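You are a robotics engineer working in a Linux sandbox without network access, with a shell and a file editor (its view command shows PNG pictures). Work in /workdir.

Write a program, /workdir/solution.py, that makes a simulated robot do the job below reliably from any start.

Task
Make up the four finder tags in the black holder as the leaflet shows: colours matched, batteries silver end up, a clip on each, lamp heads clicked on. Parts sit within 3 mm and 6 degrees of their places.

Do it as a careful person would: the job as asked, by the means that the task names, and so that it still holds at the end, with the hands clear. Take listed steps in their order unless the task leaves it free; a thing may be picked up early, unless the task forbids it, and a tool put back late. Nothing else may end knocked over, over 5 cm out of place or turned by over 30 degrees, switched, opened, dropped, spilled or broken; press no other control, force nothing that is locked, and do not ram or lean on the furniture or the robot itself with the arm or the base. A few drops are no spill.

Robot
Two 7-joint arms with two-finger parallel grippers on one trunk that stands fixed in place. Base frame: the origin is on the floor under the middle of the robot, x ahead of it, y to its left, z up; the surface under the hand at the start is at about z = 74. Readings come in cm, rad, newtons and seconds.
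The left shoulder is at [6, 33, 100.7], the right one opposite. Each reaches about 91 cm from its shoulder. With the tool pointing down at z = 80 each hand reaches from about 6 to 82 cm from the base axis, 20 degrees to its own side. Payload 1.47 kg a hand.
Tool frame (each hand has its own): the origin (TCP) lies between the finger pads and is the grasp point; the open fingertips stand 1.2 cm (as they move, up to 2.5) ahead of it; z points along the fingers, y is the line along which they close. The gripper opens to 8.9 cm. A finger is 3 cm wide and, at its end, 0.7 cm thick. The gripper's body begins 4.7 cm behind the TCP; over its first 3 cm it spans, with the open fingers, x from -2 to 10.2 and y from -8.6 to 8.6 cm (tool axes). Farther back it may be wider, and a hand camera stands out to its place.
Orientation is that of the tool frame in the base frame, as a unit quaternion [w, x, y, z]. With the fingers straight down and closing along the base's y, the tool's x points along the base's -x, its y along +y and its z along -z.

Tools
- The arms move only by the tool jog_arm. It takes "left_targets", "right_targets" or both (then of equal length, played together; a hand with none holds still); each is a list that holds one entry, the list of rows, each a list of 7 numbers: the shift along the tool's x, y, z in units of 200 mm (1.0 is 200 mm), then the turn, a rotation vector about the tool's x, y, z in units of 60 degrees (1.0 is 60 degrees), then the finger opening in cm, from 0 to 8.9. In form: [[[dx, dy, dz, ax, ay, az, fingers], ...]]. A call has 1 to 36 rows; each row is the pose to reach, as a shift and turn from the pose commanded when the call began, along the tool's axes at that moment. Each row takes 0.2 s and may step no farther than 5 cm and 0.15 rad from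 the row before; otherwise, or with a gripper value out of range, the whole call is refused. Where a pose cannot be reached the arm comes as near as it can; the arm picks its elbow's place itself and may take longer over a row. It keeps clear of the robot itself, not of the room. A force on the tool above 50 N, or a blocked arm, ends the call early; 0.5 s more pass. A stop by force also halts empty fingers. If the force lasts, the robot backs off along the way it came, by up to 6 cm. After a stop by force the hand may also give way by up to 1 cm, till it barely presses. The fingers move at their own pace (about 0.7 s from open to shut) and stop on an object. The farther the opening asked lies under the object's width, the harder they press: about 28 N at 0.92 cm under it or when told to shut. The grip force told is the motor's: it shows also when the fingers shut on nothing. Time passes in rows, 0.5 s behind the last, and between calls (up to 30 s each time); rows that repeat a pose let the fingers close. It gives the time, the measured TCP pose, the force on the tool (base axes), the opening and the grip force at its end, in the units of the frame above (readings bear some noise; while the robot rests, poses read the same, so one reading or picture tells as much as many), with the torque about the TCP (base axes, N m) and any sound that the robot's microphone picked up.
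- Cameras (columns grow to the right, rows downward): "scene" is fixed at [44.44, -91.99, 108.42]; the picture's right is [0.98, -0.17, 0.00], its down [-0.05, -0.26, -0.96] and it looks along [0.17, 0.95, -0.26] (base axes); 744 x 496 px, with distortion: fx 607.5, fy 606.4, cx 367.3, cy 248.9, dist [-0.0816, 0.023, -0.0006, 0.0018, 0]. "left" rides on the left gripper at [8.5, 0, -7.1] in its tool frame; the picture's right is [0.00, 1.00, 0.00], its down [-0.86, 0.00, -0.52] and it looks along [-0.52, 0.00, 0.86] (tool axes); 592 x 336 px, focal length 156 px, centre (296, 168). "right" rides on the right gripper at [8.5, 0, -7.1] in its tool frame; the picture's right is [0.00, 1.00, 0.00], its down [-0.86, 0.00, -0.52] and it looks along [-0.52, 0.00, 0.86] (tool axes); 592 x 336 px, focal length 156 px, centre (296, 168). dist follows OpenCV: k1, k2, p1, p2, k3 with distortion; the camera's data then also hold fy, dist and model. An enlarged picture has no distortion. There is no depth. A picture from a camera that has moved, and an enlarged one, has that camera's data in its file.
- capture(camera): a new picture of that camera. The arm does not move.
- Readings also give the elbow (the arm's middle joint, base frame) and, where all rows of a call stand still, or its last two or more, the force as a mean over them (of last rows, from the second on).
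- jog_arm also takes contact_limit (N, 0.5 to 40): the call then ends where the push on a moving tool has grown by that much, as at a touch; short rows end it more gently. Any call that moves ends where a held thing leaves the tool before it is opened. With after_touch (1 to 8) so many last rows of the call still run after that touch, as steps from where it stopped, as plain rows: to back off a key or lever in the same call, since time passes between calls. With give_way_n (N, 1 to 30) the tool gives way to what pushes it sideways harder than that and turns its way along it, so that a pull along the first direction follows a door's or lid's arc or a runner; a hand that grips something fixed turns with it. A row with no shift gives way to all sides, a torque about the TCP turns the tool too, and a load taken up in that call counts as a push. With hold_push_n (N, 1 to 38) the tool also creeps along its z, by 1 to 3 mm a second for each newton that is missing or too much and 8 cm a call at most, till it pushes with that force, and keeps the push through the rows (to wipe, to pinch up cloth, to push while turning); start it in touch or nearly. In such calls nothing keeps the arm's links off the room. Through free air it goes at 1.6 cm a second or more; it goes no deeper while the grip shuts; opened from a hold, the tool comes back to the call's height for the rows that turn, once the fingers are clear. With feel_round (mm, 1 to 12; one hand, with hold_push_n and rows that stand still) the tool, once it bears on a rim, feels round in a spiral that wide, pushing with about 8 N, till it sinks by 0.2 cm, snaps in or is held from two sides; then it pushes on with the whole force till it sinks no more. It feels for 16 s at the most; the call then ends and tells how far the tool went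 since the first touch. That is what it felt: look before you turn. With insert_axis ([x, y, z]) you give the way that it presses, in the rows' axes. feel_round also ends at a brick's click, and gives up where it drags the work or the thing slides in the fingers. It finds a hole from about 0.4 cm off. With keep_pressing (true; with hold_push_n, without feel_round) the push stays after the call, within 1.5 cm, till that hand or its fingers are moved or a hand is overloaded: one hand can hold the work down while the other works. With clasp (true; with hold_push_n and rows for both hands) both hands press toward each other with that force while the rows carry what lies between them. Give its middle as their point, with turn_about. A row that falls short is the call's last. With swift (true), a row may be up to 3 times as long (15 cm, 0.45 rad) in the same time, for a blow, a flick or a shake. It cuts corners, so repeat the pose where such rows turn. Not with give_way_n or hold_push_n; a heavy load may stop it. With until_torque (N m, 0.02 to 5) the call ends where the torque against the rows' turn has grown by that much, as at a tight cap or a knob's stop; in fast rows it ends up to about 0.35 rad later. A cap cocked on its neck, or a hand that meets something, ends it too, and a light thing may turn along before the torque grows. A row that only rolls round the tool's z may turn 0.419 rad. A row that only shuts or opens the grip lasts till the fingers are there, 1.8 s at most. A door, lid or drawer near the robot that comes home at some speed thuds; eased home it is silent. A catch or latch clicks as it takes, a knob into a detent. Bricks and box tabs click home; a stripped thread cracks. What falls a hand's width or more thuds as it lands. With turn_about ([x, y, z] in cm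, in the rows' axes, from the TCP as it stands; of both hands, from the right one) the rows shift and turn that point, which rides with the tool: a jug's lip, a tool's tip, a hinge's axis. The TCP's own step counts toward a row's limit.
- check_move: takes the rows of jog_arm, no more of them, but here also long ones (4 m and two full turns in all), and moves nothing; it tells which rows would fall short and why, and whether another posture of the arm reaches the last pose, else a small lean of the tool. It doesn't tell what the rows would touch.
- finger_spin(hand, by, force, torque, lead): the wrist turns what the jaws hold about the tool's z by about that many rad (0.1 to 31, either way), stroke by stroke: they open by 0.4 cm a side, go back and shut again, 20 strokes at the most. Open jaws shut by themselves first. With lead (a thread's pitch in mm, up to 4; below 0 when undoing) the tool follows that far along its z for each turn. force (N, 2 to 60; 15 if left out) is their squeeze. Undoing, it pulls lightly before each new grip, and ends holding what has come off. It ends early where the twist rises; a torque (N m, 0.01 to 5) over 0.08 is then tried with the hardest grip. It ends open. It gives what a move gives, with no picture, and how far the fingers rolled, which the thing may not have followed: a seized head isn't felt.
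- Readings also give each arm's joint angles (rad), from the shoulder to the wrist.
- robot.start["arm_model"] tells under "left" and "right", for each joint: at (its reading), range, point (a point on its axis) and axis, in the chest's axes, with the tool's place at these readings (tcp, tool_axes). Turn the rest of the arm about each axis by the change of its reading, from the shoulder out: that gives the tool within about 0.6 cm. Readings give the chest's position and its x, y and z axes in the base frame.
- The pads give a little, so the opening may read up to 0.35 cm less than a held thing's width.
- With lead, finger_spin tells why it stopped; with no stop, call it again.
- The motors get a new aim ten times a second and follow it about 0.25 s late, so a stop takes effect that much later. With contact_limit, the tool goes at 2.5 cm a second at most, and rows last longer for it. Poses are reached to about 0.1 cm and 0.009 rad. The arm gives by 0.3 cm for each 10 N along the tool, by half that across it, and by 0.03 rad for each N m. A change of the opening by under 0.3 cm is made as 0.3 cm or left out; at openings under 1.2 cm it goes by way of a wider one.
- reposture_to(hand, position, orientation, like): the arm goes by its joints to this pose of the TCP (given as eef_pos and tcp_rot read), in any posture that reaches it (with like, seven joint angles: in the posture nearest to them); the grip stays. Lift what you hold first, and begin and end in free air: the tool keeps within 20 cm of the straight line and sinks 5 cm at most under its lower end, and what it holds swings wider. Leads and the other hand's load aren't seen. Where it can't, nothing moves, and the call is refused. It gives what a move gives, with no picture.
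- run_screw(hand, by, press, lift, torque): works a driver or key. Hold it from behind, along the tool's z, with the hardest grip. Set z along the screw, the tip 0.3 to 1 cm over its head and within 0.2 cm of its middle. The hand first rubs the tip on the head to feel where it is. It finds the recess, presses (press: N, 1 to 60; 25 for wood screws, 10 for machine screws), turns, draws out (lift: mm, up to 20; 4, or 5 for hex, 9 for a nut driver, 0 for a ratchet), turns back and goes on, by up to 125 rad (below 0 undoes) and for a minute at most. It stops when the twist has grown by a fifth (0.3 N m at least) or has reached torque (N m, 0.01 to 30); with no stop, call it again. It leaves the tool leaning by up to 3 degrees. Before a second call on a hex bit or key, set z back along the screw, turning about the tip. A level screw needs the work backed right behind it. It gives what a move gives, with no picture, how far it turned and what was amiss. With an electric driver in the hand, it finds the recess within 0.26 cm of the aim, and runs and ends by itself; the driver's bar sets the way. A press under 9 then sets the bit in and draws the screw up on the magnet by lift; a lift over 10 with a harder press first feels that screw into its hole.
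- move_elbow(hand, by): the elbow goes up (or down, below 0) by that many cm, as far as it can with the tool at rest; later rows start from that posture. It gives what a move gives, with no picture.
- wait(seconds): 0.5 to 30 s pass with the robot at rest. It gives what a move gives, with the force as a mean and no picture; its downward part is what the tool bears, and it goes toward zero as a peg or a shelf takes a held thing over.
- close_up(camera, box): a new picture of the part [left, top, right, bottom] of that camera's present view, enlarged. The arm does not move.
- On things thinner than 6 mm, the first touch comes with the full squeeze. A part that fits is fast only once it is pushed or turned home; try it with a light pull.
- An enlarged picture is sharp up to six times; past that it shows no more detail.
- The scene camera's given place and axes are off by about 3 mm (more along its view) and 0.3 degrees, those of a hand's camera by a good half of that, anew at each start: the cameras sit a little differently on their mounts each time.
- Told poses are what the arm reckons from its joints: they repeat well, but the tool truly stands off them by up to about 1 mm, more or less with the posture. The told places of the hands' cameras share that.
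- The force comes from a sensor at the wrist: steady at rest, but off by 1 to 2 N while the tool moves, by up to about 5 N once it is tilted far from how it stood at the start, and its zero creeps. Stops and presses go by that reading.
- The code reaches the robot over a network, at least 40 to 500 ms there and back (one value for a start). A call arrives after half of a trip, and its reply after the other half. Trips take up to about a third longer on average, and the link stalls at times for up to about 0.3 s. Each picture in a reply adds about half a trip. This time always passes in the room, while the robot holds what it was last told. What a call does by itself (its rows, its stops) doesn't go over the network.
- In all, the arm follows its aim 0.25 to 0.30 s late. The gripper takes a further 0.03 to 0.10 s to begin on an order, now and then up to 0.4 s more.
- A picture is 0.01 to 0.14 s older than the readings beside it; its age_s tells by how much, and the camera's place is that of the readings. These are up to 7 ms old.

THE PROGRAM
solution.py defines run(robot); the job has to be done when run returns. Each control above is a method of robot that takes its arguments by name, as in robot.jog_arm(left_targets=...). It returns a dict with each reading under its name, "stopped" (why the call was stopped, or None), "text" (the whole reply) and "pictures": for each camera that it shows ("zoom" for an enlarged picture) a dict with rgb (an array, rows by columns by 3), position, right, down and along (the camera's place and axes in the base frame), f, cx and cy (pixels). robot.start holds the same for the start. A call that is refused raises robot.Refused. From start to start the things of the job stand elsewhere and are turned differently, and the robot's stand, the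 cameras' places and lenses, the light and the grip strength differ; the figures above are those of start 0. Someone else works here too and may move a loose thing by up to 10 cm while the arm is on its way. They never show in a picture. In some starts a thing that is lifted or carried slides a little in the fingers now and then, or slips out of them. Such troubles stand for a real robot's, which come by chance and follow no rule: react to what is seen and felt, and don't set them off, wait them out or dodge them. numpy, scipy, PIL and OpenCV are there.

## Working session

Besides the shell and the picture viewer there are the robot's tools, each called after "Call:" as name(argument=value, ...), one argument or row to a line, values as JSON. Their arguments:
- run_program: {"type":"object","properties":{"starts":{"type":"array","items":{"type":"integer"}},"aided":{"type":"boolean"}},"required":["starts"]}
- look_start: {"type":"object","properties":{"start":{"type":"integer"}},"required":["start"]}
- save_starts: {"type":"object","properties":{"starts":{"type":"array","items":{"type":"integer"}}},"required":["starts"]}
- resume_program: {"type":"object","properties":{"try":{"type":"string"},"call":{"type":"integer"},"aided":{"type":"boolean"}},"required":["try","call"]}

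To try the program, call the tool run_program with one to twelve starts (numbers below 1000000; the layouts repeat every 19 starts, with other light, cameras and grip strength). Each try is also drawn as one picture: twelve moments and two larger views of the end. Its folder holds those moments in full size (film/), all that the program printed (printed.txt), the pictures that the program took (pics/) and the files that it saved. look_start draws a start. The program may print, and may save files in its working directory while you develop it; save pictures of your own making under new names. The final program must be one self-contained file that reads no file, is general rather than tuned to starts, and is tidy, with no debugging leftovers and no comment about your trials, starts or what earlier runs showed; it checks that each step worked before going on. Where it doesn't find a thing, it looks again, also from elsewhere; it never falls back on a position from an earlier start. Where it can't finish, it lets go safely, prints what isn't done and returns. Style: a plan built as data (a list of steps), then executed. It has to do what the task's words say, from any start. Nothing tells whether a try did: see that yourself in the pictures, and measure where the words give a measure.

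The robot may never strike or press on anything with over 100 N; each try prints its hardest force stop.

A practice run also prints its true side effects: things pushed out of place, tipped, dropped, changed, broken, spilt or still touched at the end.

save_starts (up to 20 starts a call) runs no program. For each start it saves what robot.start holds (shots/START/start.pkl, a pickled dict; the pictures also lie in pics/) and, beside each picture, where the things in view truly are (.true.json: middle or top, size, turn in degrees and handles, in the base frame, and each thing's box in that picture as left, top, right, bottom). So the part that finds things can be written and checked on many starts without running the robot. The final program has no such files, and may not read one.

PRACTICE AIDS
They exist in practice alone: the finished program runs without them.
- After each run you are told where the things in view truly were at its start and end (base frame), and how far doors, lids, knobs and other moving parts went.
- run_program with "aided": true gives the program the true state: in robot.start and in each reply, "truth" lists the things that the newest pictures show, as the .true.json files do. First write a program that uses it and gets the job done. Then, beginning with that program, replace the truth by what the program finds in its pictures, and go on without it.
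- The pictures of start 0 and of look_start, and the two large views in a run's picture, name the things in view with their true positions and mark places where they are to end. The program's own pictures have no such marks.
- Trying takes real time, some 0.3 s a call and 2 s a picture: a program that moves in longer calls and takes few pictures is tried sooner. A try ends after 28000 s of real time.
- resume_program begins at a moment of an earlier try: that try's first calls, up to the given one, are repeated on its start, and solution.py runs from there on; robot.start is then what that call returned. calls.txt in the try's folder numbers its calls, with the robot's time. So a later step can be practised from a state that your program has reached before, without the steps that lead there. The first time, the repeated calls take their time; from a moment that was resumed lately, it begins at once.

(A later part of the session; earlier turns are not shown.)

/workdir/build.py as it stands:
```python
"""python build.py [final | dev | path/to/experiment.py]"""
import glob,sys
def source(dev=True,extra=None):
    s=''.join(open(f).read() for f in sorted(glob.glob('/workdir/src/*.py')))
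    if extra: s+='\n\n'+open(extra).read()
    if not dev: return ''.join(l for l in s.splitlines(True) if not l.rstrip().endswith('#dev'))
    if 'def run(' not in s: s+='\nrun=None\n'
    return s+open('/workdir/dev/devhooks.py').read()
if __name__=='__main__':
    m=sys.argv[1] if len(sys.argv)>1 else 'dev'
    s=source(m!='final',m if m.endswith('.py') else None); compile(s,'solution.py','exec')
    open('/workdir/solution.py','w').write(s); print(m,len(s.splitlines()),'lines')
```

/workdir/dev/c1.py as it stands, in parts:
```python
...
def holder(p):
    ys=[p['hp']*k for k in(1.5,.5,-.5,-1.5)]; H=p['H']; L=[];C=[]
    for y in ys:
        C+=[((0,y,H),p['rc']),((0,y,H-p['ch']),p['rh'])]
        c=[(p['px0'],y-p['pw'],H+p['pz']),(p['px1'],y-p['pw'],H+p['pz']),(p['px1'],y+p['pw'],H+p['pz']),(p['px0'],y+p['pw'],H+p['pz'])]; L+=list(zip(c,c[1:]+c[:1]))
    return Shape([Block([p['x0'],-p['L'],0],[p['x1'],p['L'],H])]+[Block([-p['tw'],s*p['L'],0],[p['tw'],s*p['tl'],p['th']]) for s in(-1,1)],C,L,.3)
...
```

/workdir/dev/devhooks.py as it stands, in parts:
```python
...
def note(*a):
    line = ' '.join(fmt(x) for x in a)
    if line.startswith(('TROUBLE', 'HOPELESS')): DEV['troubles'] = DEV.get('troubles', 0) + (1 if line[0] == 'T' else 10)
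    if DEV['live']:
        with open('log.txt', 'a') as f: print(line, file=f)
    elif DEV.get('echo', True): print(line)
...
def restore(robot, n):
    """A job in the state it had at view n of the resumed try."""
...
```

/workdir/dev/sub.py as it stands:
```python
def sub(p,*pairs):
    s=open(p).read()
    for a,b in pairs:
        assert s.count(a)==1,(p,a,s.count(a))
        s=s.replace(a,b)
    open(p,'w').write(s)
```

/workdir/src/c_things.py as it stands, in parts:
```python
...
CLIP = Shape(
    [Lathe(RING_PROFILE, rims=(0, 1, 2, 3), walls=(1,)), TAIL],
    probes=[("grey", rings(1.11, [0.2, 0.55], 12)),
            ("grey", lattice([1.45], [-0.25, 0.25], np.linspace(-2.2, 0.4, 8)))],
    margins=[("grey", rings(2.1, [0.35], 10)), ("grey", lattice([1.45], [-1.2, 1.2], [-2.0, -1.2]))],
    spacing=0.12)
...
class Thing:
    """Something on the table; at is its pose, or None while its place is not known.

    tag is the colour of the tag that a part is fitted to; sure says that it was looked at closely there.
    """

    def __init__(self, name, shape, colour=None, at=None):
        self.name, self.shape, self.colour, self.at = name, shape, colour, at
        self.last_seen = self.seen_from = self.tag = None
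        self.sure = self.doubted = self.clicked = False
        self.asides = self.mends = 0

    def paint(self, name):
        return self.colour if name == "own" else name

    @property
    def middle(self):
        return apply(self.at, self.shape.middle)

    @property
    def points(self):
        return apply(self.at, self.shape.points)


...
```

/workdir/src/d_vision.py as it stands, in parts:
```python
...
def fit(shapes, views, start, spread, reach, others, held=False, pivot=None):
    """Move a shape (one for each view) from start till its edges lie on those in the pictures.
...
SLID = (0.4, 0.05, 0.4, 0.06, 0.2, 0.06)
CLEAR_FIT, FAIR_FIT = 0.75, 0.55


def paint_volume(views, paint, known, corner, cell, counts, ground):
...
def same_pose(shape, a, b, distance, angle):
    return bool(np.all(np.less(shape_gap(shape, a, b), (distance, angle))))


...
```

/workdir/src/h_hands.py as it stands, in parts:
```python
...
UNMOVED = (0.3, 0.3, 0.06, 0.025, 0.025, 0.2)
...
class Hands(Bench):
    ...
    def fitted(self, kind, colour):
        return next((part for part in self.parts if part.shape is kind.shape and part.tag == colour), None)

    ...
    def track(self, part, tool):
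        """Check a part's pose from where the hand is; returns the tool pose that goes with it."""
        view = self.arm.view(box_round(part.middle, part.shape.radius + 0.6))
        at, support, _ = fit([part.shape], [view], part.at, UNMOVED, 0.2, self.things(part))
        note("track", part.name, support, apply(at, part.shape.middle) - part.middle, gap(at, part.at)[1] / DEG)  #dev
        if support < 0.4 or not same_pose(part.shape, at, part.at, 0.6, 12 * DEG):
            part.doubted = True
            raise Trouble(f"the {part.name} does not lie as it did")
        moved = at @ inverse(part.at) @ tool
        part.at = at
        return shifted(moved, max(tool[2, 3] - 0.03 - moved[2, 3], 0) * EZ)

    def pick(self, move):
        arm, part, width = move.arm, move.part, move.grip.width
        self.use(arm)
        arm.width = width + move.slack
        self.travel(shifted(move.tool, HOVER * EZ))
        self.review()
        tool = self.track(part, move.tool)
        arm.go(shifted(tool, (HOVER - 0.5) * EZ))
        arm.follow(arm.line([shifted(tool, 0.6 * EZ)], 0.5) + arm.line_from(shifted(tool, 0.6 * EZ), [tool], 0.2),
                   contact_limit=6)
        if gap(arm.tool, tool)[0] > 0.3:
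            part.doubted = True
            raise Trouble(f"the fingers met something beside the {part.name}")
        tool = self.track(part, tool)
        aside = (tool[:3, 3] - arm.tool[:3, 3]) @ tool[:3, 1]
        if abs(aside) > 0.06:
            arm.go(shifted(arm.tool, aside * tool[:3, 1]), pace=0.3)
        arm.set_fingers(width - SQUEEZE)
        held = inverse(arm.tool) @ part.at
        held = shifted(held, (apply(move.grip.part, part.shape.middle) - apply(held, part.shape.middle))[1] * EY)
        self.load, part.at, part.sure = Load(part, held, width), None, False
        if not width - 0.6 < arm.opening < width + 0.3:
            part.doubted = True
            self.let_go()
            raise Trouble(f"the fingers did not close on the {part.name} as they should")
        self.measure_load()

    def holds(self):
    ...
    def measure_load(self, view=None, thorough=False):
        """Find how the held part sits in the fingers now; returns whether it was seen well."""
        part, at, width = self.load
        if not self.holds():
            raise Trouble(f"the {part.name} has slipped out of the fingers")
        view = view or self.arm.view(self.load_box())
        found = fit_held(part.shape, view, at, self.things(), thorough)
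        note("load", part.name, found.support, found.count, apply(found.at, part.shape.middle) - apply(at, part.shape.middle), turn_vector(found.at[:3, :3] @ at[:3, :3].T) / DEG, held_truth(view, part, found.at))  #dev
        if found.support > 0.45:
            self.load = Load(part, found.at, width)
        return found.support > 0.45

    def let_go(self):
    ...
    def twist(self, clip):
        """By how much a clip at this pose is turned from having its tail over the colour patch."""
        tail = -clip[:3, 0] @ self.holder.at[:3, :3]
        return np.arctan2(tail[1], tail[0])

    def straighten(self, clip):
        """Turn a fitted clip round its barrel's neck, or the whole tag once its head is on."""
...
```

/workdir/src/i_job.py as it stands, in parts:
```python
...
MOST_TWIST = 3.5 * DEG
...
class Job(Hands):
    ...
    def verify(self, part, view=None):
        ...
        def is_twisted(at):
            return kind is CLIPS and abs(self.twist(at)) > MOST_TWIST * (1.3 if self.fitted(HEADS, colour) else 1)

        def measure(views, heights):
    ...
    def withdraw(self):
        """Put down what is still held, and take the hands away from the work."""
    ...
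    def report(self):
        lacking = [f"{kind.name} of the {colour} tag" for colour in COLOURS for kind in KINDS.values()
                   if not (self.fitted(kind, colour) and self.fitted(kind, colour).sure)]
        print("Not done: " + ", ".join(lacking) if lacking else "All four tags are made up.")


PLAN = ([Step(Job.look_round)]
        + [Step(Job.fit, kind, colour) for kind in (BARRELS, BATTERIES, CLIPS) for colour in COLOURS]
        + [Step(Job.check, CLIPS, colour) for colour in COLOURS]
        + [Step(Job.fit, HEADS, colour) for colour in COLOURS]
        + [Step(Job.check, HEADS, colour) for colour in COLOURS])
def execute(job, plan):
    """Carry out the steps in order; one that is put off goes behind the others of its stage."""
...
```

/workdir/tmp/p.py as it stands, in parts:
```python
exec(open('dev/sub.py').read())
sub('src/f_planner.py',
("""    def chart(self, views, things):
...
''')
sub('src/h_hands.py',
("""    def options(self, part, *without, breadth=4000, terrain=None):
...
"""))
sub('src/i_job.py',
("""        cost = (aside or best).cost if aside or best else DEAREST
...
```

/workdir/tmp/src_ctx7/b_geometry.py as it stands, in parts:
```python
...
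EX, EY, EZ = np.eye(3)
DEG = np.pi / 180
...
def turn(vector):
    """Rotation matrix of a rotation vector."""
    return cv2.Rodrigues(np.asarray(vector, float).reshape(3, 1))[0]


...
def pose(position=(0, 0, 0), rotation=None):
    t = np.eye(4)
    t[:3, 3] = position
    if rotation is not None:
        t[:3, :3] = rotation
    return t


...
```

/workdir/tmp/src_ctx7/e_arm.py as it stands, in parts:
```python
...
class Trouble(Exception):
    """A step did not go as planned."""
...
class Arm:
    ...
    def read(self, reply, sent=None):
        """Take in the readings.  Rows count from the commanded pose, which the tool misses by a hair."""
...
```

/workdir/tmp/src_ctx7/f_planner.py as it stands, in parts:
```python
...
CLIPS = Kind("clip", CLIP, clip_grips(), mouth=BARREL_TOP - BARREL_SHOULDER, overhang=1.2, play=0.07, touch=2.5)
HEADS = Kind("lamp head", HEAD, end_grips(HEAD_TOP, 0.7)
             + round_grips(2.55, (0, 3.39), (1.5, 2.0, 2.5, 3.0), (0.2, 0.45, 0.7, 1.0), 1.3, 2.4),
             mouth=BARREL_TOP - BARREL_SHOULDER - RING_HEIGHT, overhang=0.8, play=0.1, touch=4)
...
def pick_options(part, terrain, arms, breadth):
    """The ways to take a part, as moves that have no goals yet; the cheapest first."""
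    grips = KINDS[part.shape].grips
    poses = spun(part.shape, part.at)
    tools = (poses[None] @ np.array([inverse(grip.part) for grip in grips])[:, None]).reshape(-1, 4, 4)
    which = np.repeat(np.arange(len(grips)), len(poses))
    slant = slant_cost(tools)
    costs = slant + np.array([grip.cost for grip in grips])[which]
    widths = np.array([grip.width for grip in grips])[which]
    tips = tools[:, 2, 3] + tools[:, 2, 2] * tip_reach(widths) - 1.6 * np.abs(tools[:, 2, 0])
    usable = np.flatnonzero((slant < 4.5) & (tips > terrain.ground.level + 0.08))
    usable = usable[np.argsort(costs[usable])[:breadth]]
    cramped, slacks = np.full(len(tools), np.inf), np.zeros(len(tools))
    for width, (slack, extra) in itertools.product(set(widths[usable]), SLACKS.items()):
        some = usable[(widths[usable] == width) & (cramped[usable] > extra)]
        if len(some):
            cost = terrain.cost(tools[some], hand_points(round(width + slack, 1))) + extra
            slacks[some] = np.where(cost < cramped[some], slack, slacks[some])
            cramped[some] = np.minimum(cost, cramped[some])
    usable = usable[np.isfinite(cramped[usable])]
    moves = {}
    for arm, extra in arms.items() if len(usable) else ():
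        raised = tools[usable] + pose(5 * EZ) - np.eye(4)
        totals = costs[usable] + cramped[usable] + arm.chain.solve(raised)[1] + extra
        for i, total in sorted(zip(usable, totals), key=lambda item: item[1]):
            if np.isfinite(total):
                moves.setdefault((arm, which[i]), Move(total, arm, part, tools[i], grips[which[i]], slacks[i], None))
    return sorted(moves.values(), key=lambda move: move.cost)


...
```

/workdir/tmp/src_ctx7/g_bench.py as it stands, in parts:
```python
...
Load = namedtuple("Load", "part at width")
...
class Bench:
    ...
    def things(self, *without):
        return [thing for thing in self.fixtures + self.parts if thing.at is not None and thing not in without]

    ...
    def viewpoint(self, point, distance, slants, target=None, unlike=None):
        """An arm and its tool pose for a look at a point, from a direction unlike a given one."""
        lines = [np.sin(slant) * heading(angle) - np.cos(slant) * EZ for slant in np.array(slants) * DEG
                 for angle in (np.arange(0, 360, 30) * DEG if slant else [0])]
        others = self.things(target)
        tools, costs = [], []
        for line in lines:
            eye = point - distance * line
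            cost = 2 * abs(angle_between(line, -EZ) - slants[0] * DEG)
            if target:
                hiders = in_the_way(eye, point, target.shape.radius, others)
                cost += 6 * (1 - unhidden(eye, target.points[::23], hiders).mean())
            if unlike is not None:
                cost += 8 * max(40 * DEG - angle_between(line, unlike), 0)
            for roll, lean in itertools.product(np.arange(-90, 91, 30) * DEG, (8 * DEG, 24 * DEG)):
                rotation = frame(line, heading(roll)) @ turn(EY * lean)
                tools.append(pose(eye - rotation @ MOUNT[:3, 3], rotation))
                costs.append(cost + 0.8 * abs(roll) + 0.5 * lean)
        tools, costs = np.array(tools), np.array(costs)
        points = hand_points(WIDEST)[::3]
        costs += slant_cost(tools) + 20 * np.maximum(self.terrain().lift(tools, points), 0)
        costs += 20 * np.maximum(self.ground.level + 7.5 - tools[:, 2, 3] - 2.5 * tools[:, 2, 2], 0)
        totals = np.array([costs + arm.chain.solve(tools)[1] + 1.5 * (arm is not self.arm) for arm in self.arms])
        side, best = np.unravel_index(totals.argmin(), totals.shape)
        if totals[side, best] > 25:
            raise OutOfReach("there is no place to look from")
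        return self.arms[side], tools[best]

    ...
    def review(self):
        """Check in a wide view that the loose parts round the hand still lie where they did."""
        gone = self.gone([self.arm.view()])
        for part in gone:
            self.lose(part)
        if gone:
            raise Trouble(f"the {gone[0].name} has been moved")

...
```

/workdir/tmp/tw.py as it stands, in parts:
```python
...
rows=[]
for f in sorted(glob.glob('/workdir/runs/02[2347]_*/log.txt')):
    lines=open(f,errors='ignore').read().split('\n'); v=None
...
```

```bash
cd /workdir && grep -l straighten dev/*.py; ls dev; python - <<'E'
exec(open('dev/sub.py').read())
sub('src/g_bench.py',("""            if unlike is not None:
""","""            if target and target.tag and target.shape is CLIP:
                cost += 12 * max(abs(line @ self.holder.at[:3, 1]) - 0.3, 0)
            if unlike is not None:
"""),
('''        """An arm and its tool pose for a look at a point, from a direction unlike a given one."""
''','''        """An arm and its tool pose for a look at a point, from a direction unlike a given one.

        How a fitted clip is turned shows best from the side of its tail.
        """
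'''))
sub('src/c_things.py',("""    tag is the colour of the tag that a part is fitted to; sure says that it was looked at closely there.
""","""    tag is the colour of the tag that a part is fitted to; sure says that it was looked at closely there.
    misses are the tool poses from which it could not be taken.
"""),
("""        self.asides = self.mends = 0
""","""        self.asides = self.mends = 0
        self.misses = []
"""))
sub('src/f_planner.py',("""    widths = np.array([grip.width for grip in grips])[which]
""","""    for miss in part.misses:
        costs += 3 * ((np.linalg.norm(tools[:, :3, 3] - miss[:3, 3], axis=1) < 2.5)
                      & (np.einsum("nij,ij->n", tools[:, :3, :3], miss[:3, :3]) > 1 + 2 * np.cos(25 * DEG)))
    widths = np.array([grip.width for grip in grips])[which]
"""))
sub('src/d_vision.py',("""CLEAR_FIT, FAIR_FIT = 0.75, 0.55
""","""CLEAR_FIT, FAIR_FIT = 0.75, 0.55
FEW_EDGES = 40
"""))
sub('src/h_hands.py',('''        """Check a part's pose from where the hand is; returns the tool pose that goes with it."""
''','''        """Check a part's pose from where the hand is, unless it is hidden; returns the tool pose that goes with it."""
'''),
("""        at, support, _ = fit([part.shape], [view], part.at, UNMOVED, 0.2, self.things(part))
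        note("track", part.name, support, apply""","""        at, support, count = fit([part.shape], [view], part.at, UNMOVED, 0.2, self.things(part))
        note("track", part.name, support, count, apply"""),
("""        if support < 0.4 or not same_pose(part.shape, at, part.at, 0.6, 12 * DEG):
            part.doubted = True
            raise Trouble(f"the {part.name} does not lie as it did")
""","""        if count < FEW_EDGES:
            return tool
        if support < 0.4 or not same_pose(part.shape, at, part.at, 0.6, 12 * DEG):
            part.doubted = True
            raise Trouble(f"the {part.name} does not lie as it did")
"""),
("""        self.review()
        tool = self.track(part, move.tool)
""","""        self.review()
        part.misses.append(move.tool)
        tool = self.track(part, move.tool)
"""),
("""            raise Trouble(f"the fingers did not close on the {part.name} as they should")
""","""            raise Trouble(f"the fingers did not close on the {part.name} as they should")
        part.misses.pop()
"""),
("""        if found.support > 0.45:
            self.load = Load(part, found.at, width)
        return found.support > 0.45
""","""        seen = found.support > 0.45 and found.count > FEW_EDGES
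        if seen:
            self.load = Load(part, found.at, width)
        return seen
"""))
sub('src/i_job.py',("""            return kind is CLIPS and abs(self.twist(at)) > MOST_TWIST * (1.3 if self.fitted(HEADS, colour) else 1)
""","""            return kind is CLIPS and abs(self.twist(at)) > MOST_TWIST
"""))
E
grep -a -B1 -A1 -h '^load \(clip\|.*lamp head\) [0-9.]* [2-5][0-9]\.' runs/02[2-7]_*/log.txt | cut -c1-150 | head -24; grep -a -h "fingers met\|did not close\|does not lie" runs/02[2-7]_*/log.txt | sort | uniq -c
```

```text
dev/exp_twist.py
brief.py
c1.py
c2.py
c3.py
calib.py
checks.py
devhooks.py
e1.py
e2.py
e3.py
e4.py
e5.py
exp_cock.py
exp_peck.py
exp_push.py
exp_track.py
exp_twist.py
lib.py
mont.py
ov.py
ovc.py
pecks.py
show.py
sub.py
t1.py
t10.py
t11.py
t12.py
t13.py
t14.py
t15.py
t16.py
t17.py
t18.py
t2.py
t3.py
t4.py
t5.py
t6.py
t7.py
t8.py
t9.py
xlib.py
   view 146 f 539
load red lamp head 0.779 52.998 [0.029 0.016 -0.042] [-0.588 0.003 -0.436] true-est(tool) [-0.061 0.120 -0.160] tilt 92 vs 91.7
   #405 jog l 13  t 803.500 [37.0, 4.4, 79.4] w 4.200 g 22.700 F [-0.8, -0.5, -0.4] q [0.88, 0.17, -0.12, 2.39, 0.01, 0.62, 1.26]  
--
   view 111 f 709
load clip 0.557 52.000 [-0.050 0.025 0.028] [0.472 0.060 1.016] true-est(tool) [0.076 0.076 -0.167] tilt 43 vs 42.3
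   #281 jog r 13  t 448.000 [33.9, 12.0, 79.69] w 1.000 g 25.800 F [-0.2, 0.2, 0.2] q [0.49, 0.5, 0.56, 1.98, -0.38, 0.76, -0.83]  
--
   view 151 f 566
load yellow lamp head 0.742 21.000 [-0.010 -0.005 -0.012] [0.052 -0.211 0.256] true-est(tool) [0.101 -0.053 -0.081] tilt 92 vs 92.6
  setting 2.672 11
--
   view 131 f 719
load clip 0.520 55.000 [-0.104 0.011 0.040] [0.731 -0.720 -0.160] true-est(tool) [0.005 -0.041 -0.121] tilt 43 vs 41.9
   #333 jog r 10  t 559.300 [33.82, 11.8, 79.86] w 0.990 g 28.300 F [0.5, -0.1, 0.6] q [0.64, 0.44, 0.39, 2.03, -0.2, 0.68, -0.96]  
--
   view 82 f 628
load clip 0.624 47.278 [-0.007 0.005 -0.011] [-0.469 -0.305 0.751] true-est(tool) [-0.003 -0.094 -0.104] tilt 43 vs 43.0
  setting 0.685 0
--
   view 24 f 550
load red lamp head 0.703 51.138 [-0.009 0.008 -0.018] [-0.244 -0.002 -0.034] true-est(tool) [0.108 -0.087 -0.189] tilt 92 vs 92.4
   #67 jog l 10  t 1034.000 [37.15, 4.42, 79.38] w 4.230 g 23.400 F [0.8, 0.2, 0.2] q [0.81, 0.17, -0.06, 2.39, -0.0, 0.61, 1.28]  
--
      3 TROUBLE the clip does not lie as it did 
      1 TROUBLE the fingers did not close on the clip as they should 
      1 TROUBLE the fingers met something beside the clip 
```

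```bash
cd /workdir && cat dev/exp_twist.py | cut -c1-200; python build.py dev; awk 'length>120 && !/#dev/' src/*.py
```

```text
RESUME='018_start48'
def run(robot):
    job=restore(robot,188)
    for c,a in (('red',12),('green',-15)):
        clip=job.fitted(CLIPS,c); clip.at=clip.at@pose(rotation=turn(EZ*a*DEG)); job.straighten(clip)
    try: execute(job,PLAN[-4:])
    finally: job.withdraw(); job.report()
dev 2468 lines
```

Call:
run_program(
  starts=[133,125,126,114],
  aided=true,
)

```text
start 133: the program ran to its end; ended at 1009 s after 499 calls; force stops 0; side effects: none; picture: runs/031_start133/film.png
truly, at the start (base frame, cm): tag barrel middle [53.3, 4.1, 77.2], turned -170.0 degrees; battery middle [61.1, 8.3, 76.7], turned -90.0 degrees; parcel clip middle [52.0, -15.2, 74.4], turned 47.0 degrees; tag barrel middle [57.3, -14.7, 77.2], turned 84.0 degrees; battery middle [61.1, 3.1, 76.7], turned -90.0 degrees; parcel clip middle [54.8, -38.1, 74.4], turned -170.0 degrees; tag barrel middle [52.2, -21.5, 77.2], turned 20.0 degrees; battery middle [61.1, -2.1, 76.7], turned -90.0 degrees; parcel clip middle [73.7, -34.4, 74.4], turned -156.0 degrees; tag barrel middle [68.9, 4.3, 77.2], turned -70.0 degrees; battery middle [61.1, -7.3, 76.7], turned -90.0 degrees; parcel clip middle [47.8, -20.2, 74.4], turned -129.0 degrees; lamp head middle [50.4, -7.2, 75.3], turned 26.0 degrees; lamp head middle [63.7, -16.3, 75.3], turned -120.0 degrees; lamp head middle [52.8, -27.7, 75.3], turned 33.0 degrees; lamp head middle [64.5, -10.3, 75.3], turned -158.0 degrees
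truly, at the end (base frame, cm): tag barrel middle [72.1, -4.7, 77.8], turned -140.0 degrees; parcel clip middle [72.0, -4.6, 78.7], turned -89.0 degrees; tag barrel middle [72.1, -10.9, 77.8], turned 98.0 degrees; parcel clip middle [72.0, -23.2, 78.7], turned -90.0 degrees; tag barrel middle [72.1, -17.0, 77.8], turned 21.0 degrees; parcel clip middle [72.0, -10.8, 78.7], turned -91.0 degrees; tag barrel middle [72.1, -23.2, 77.8], turned -71.0 degrees; parcel clip middle [72.0, -17.0, 78.7], turned -90.0 degrees; lamp head middle [72.1, -4.7, 82.5], turned 136.0 degrees; lamp head middle [72.1, -10.9, 82.5], turned 150.0 degrees; lamp head middle [72.1, -17.0, 82.5], turned -90.0 degrees; lamp head middle [72.1, -23.2, 82.6], turned -151.0 degrees; white plug middle [48.6, 33.0, 74.5], turned -180.0 degrees; tag leaflet middle [94.6, -15.2, 87.3], turned -91.0 degrees; green plug middle [52.7, 23.6, 74.5], turned -180.0 degrees
All four tags are made up.

start 125: the program ran to its end; ended at 969 s after 562 calls; force stops 0; side effects: none; picture: runs/031_start125/film.png
truly, at the start (base frame, cm): tag barrel middle [39.1, 19.5, 77.2], turned -77.0 degrees; battery middle [46.1, 18.3, 76.7], turned -90.0 degrees; parcel clip middle [53.9, -11.8, 75.8], turned -73.0 degrees; tag barrel middle [31.9, -5.8, 77.2], turned -112.0 degrees; battery middle [46.1, 13.1, 76.7], turned -90.0 degrees; parcel clip middle [35.8, -21.5, 74.4], turned 45.0 degrees; tag barrel middle [43.7, 25.1, 77.2], turned -95.0 degrees; battery middle [46.1, 7.9, 76.7], turned -90.0 degrees; parcel clip middle [51.3, 7.4, 74.4], turned -175.0 degrees; tag barrel middle [34.3, 0.6, 77.2], turned 15.0 degrees; battery middle [46.1, 2.7, 76.7], turned -90.0 degrees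; parcel clip middle [63.1, -29.9, 74.4], turned -69.0 degrees; lamp head middle [46.2, -31.0, 75.3], turned 65.0 degrees; lamp head middle [41.3, 5.8, 75.3], turned 137.0 degrees; lamp head middle [49.6, -24.4, 75.3], turned -90.0 degrees; lamp head middle [46.1, -4.5, 75.3], turned 170.0 degrees
truly, at the end (base frame, cm): tag barrel middle [57.2, 5.3, 77.8], turned -77.0 degrees; battery middle [57.1, -13.3, 79.6], turned -104.0 degrees; parcel clip middle [57.0, -7.1, 78.7], turned -90.0 degrees; tag barrel middle [57.1, -0.8, 77.8], turned -113.0 degrees; battery middle [57.2, -7.2, 79.6], turned -94.0 degrees; parcel clip middle [57.0, 5.3, 78.7], turned -89.0 degrees; tag barrel middle [57.1, -7.1, 77.8], turned -95.0 degrees; battery middle [57.2, -0.9, 79.6], turned -75.0 degrees; parcel clip middle [57.0, -13.3, 78.7], turned -90.0 degrees; tag barrel middle [57.1, -13.3, 77.8], turned 46.0 degrees; battery middle [57.1, 5.3, 79.6], turned -75.0 degrees; parcel clip middle [56.9, -0.9, 78.7], turned -89.0 degrees; lamp head middle [57.2, 5.3, 82.5], turned 136.0 degrees; lamp head middle [57.1, -0.9, 82.6], turned 105.0 degrees; lamp head middle [57.1, -7.1, 82.5], turned -104.0 degrees; lamp head middle [57.1, -13.3, 82.6], turned -59.0 degrees
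the green lamp head has been moved; trying again
All four tags are made up.

start 126: the program ran to its end; ended at 830 s after 503 calls; force stops 0; side effects: none; picture: runs/031_start126/film.png
truly, at the start (base frame, cm): tag barrel middle [42.1, 25.8, 77.2], turned 83.0 degrees; battery middle [46.1, 13.3, 76.7], turned -90.0 degrees; parcel clip middle [49.8, -9.5, 74.4], turned -109.0 degrees; tag barrel middle [41.5, -5.3, 77.2], turned -7.0 degrees; battery middle [46.1, 8.1, 76.7], turned -90.0 degrees; parcel clip middle [39.2, -33.8, 74.4], turned -88.0 degrees; tag barrel middle [50.3, -14.7, 77.2], turned 122.0 degrees; battery middle [46.1, 2.9, 76.7], turned -90.0 degrees; parcel clip middle [51.7, -28.0, 74.4], turned 143.0 degrees; tag barrel middle [41.7, 20.3, 77.2], turned 59.0 degrees; battery middle [46.1, -2.3, 76.7], turned -90.0 degrees; parcel clip middle [58.2, -29.6, 74.4], turned -5.0 degrees; lamp head middle [34.3, -19.6, 75.3], turned -129.0 degrees; lamp head middle [33.6, -25.9, 75.3], turned 93.0 degrees; lamp head middle [34.0, 0.7, 75.3], turned -40.0 degrees; lamp head middle [39.7, -13.5, 75.3], turned 154.0 degrees
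truly, at the end (base frame, cm): tag barrel middle [57.1, 0.3, 77.8], turned 83.0 degrees; battery middle [57.1, -18.2, 79.6], turned -119.0 degrees; parcel clip middle [57.0, 0.3, 78.7], turned -89.0 degrees; tag barrel middle [57.1, -5.9, 77.8], turned -7.0 degrees; parcel clip middle [57.0, -18.2, 78.7], turned -91.0 degrees; tag barrel middle [57.1, -12.1, 77.8], turned 123.0 degrees; parcel clip middle [57.0, -12.1, 78.7], turned -90.0 degrees; tag barrel middle [57.1, -18.2, 77.8], turned 74.0 degrees; parcel clip middle [57.0, -5.9, 78.7], turned -91.0 degrees; lamp head middle [57.1, 0.3, 82.5], turned -149.0 degrees; lamp head middle [57.1, -5.9, 82.5], turned 122.0 degrees; lamp head middle [57.1, -12.1, 82.5], turned -149.0 degrees; lamp head middle [57.1, -18.2, 82.5], turned -165.0 degrees; white plug middle [33.6, 38.0, 74.5], turned -180.0 degrees; yellow plug middle [41.8, 42.7, 74.6], turned -180.0 degrees; red plug middle [50.0, 41.8, 74.6], turned -180.0 degrees
the yellow lamp head has been moved; trying again
All four tags are made up.

start 114: the program ran to its end; ended at 775 s after 504 calls; force stops 0; side effects: none; picture: runs/031_start114/film.png
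truly, at the start (base frame, cm): tag barrel middle [53.3, 4.1, 77.2], turned -170.0 degrees; battery middle [61.1, 8.3, 76.7], turned -90.0 degrees; parcel clip middle [52.0, -15.2, 74.4], turned 47.0 degrees; tag barrel middle [57.3, -14.7, 77.2], turned 84.0 degrees; battery middle [61.1, 3.1, 76.7], turned -90.0 degrees; parcel clip middle [54.8, -38.1, 74.4], turned -170.0 degrees; tag barrel middle [52.2, -21.5, 77.2], turned 20.0 degrees; battery middle [61.1, -2.1, 76.7], turned -90.0 degrees; parcel clip middle [73.7, -34.4, 74.4], turned -156.0 degrees; tag barrel middle [68.9, 4.3, 77.2], turned -70.0 degrees; battery middle [61.1, -7.3, 76.7], turned -90.0 degrees; parcel clip middle [47.8, -20.2, 74.4], turned -129.0 degrees; lamp head middle [50.4, -7.2, 75.3], turned 26.0 degrees; lamp head middle [63.7, -16.3, 75.3], turned -120.0 degrees; lamp head middle [52.8, -27.7, 75.3], turned 33.0 degrees; lamp head middle [64.5, -10.3, 75.3], turned -158.0 degrees
truly, at the end (base frame, cm): tag barrel middle [72.1, -4.6, 77.8], turned -140.0 degrees; battery middle [72.2, -23.3, 79.6], turned -86.0 degrees; parcel clip middle [72.0, -4.6, 78.7], turned -90.0 degrees; tag barrel middle [72.1, -10.9, 77.8], turned 83.0 degrees; battery middle [72.1, -17.1, 79.6], turned -101.0 degrees; parcel clip middle [72.0, -23.3, 78.7], turned -91.0 degrees; tag barrel middle [72.1, -17.0, 77.8], turned 20.0 degrees; battery middle [72.2, -10.9, 79.6], turned -108.0 degrees; parcel clip middle [72.0, -10.9, 78.7], turned -89.0 degrees; tag barrel middle [72.1, -23.3, 77.8], turned -77.0 degrees; battery middle [72.1, -4.7, 79.6], turned -103.0 degrees; parcel clip middle [72.0, -17.0, 78.7], turned -90.0 degrees; lamp head middle [72.1, -4.6, 82.5], turned 136.0 degrees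; lamp head middle [72.1, -10.9, 82.5], turned -118.0 degrees; lamp head middle [72.1, -17.0, 82.5], turned -91.0 degrees; lamp head middle [72.1, -23.3, 82.5], turned 137.0 degrees
All four tags are made up.
```

```bash
cd /workdir && grep -a 'MOVE yellow yellow lamp\|track yellow lamp\|load yellow lamp' runs/031_start133/log.txt | cut -c1-170; sed -i "s#02\[2347\]_\*#03[1-9]_*#" tmp/tw.py && python tmp/tw.py; for r in runs/031_*; do echo $r $(grep -a '^verify clip' $r/log.txt | awk '{printf "%.1f ", $NF}'); done; grep -a -h 'BUG' runs/031_*/log.txt | head -3
```

```text
MOVE yellow yellow lamp head right fit 4.537 [63.23 -17.20 77.11]z[0.272 0.456 -0.847]x[-0.434 -0.728 -0.531] lean 60.000 0.900 spin 0.000
track yellow lamp head 0.932 88.789 [0.019 0.049 0.010] 1.025
track yellow lamp head 0.000 0.000 [0.000 0.000 0.000] 0.000
load yellow lamp head 0.000 0.000 [0.000 0.000 0.000] [0.000 0.000 0.000] true-est(tool) [0.030 0.043 -0.178] tilt 92 vs 93.1
load yellow lamp head 0.679 98.995 [0.003 -0.017 -0.047] [0.236 2.891 0.703] true-est(tool) [0.031 -0.052 -0.209] tilt 0 vs 2.3
load yellow lamp head 0.689 102.455 [0.022 0.020 -0.092] [-0.231 -1.455 -0.676] true-est(tool) [0.006 0.000 -0.042] tilt 3 vs 2.8
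(0, 30) 5 rms 0.28 worst 0.5
(30, 30) 11 rms 0.74 worst 1.2
runs/031_start114 0.4 0.8 0.5 0.8 0.1 -0.4 0.2 -0.3 1.4 1.0 1.1 -0.0 -0.2 0.8 2.1 0.1 -0.3
runs/031_start125 1.0 0.5 0.9 1.0 0.0 0.1 9.8 8.9 -0.1 -0.5 0.7 0.6 1.1 -0.1 -0.5 0.5 1.4 -0.2 -0.2
runs/031_start126 0.3 0.9 -0.6 -0.7 0.4 0.9 -1.0 -0.4 1.7 1.5 -0.8 1.2 1.1 -0.3 -0.2 1.2 -0.7 1.2 -0.3
runs/031_start133 0.6 1.0 -0.3 -0.4 0.4 -0.5 -0.4 0.2 0.4 0.8 -0.6 -0.5 -0.6 -0.5 0.5 -0.0 0.9 0.0 0.4 0.4
```

```bash
cd /workdir && tail -12 runs/031_start114/log.txt | cut -c1-110; tail -4 runs/031_start114/calls.txt; n=$(ls runs/031_start114/v*.pkl | tail -1 | sed 's/.*v\([0-9]*\).pkl/\1/'); cat > dev/exp_twist.py <<E
RESUME='031_start114'
def run(robot):
    job=restore(robot,$n)
    for c,a in (('red',7),('green',-5),('blue',14)):
        clip=job.fitted(CLIPS,c); clip.at=clip.at@pose(rotation=turn(EZ*a*DEG)); job.straighten(clip)
    try: execute(job,PLAN[-4:])
    finally: job.withdraw(); job.report()
E
python build.py dev/exp_twist.py
```

```text
   view 179 f 478
  tail 0 24.636 24.636
verify clip 0.814 [0.136 0.048 -0.006] 0.082
verify green lamp head 0.710 [0.169 0.046 -0.090] 
   #501 jog r 3  t 770.300 [61.54, -17.24, 84.72] w 0.000 g 19.700 F [0.3, 0.4, -0.1] q [0.61, 0.36, -0.24, 2.
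   view 180 f 475
  tail 0 23.564 23.564
verify clip 0.825 [0.026 0.066 -0.085] -0.273
verify blue lamp head 0.747 [0.022 0.001 -0.129] 
   #503 jog r 3  t 772.400 [61.55, -17.18, 92.76] w 0.000 g 20.400 F [0.3, 0.5, 0.0] q [0.59, 0.2, -0.2, 2.07,
   #504 jog r 7  t 774.900 [52.74, -14.05, 99.05] w 0.000 g 20.000 F [0.4, 0.2, 0.1] q [0.62, -0.2, -0.18, 2.3
real seconds 723.354 cpu 155.777
501 770.3 s jog_arm
502 770.3 s close_up
503 772.4 s jog_arm
504 774.9 s jog_arm
dev/exp_twist.py 2477 lines
```

Call:
resume_program(
  try="031_start114",
  call=504,
  aided=true,
)

```text
start 114: the program ran to its end; ended at 934 s after 102 calls; force stops 0; side effects: none; picture: runs/032_start114/film.png
truly, at the start (base frame, cm): tag barrel middle [53.3, 4.1, 77.2], turned -170.0 degrees; battery middle [61.1, 8.3, 76.7], turned -90.0 degrees; parcel clip middle [52.0, -15.2, 74.4], turned 47.0 degrees; tag barrel middle [57.3, -14.7, 77.2], turned 84.0 degrees; battery middle [61.1, 3.1, 76.7], turned -90.0 degrees; parcel clip middle [54.8, -38.1, 74.4], turned -170.0 degrees; tag barrel middle [52.2, -21.5, 77.2], turned 20.0 degrees; battery middle [61.1, -2.1, 76.7], turned -90.0 degrees; parcel clip middle [73.7, -34.4, 74.4], turned -156.0 degrees; tag barrel middle [68.9, 4.3, 77.2], turned -70.0 degrees; battery middle [61.1, -7.3, 76.7], turned -90.0 degrees; parcel clip middle [47.8, -20.2, 74.4], turned -129.0 degrees; lamp head middle [50.4, -7.2, 75.3], turned 26.0 degrees; lamp head middle [63.7, -16.3, 75.3], turned -120.0 degrees; lamp head middle [52.8, -27.7, 75.3], turned 33.0 degrees; lamp head middle [64.5, -10.3, 75.3], turned -158.0 degrees
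truly, at the end (base frame, cm): tag barrel middle [72.1, -4.6, 77.8], turned -141.0 degrees; battery middle [72.2, -23.3, 79.6], turned -85.0 degrees; parcel clip middle [72.0, -4.6, 78.7], turned -91.0 degrees; tag barrel middle [72.1, -10.9, 77.8], turned 83.0 degrees; battery middle [72.0, -17.0, 79.6], turned -101.0 degrees; parcel clip middle [72.0, -23.3, 78.7], turned -90.0 degrees; tag barrel middle [72.1, -17.0, 77.8], turned 20.0 degrees; battery middle [72.2, -10.9, 79.6], turned -108.0 degrees; parcel clip middle [72.0, -10.9, 78.7], turned -89.0 degrees; tag barrel middle [72.2, -23.3, 77.8], turned -76.0 degrees; battery middle [72.1, -4.7, 79.6], turned -104.0 degrees; parcel clip middle [72.0, -17.1, 78.7], turned -90.0 degrees; lamp head middle [72.1, -4.6, 82.5], turned 135.0 degrees; lamp head middle [72.1, -10.9, 82.5], turned -118.0 degrees; lamp head middle [72.1, -17.0, 82.5], turned -91.0 degrees; lamp head middle [72.2, -23.3, 82.5], turned 138.0 degrees
All four tags are made up.
```

```bash
cd /workdir && grep -a '^verify clip' runs/032_start114/log.txt | awk '{printf "%.1f ", $NF}'; echo
python build.py dev
```

```text
-7.0 -6.4 -0.1 1.8 4.3 4.5 -0.5 -14.4 -14.6 0.4 
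dev 2468 lines
```

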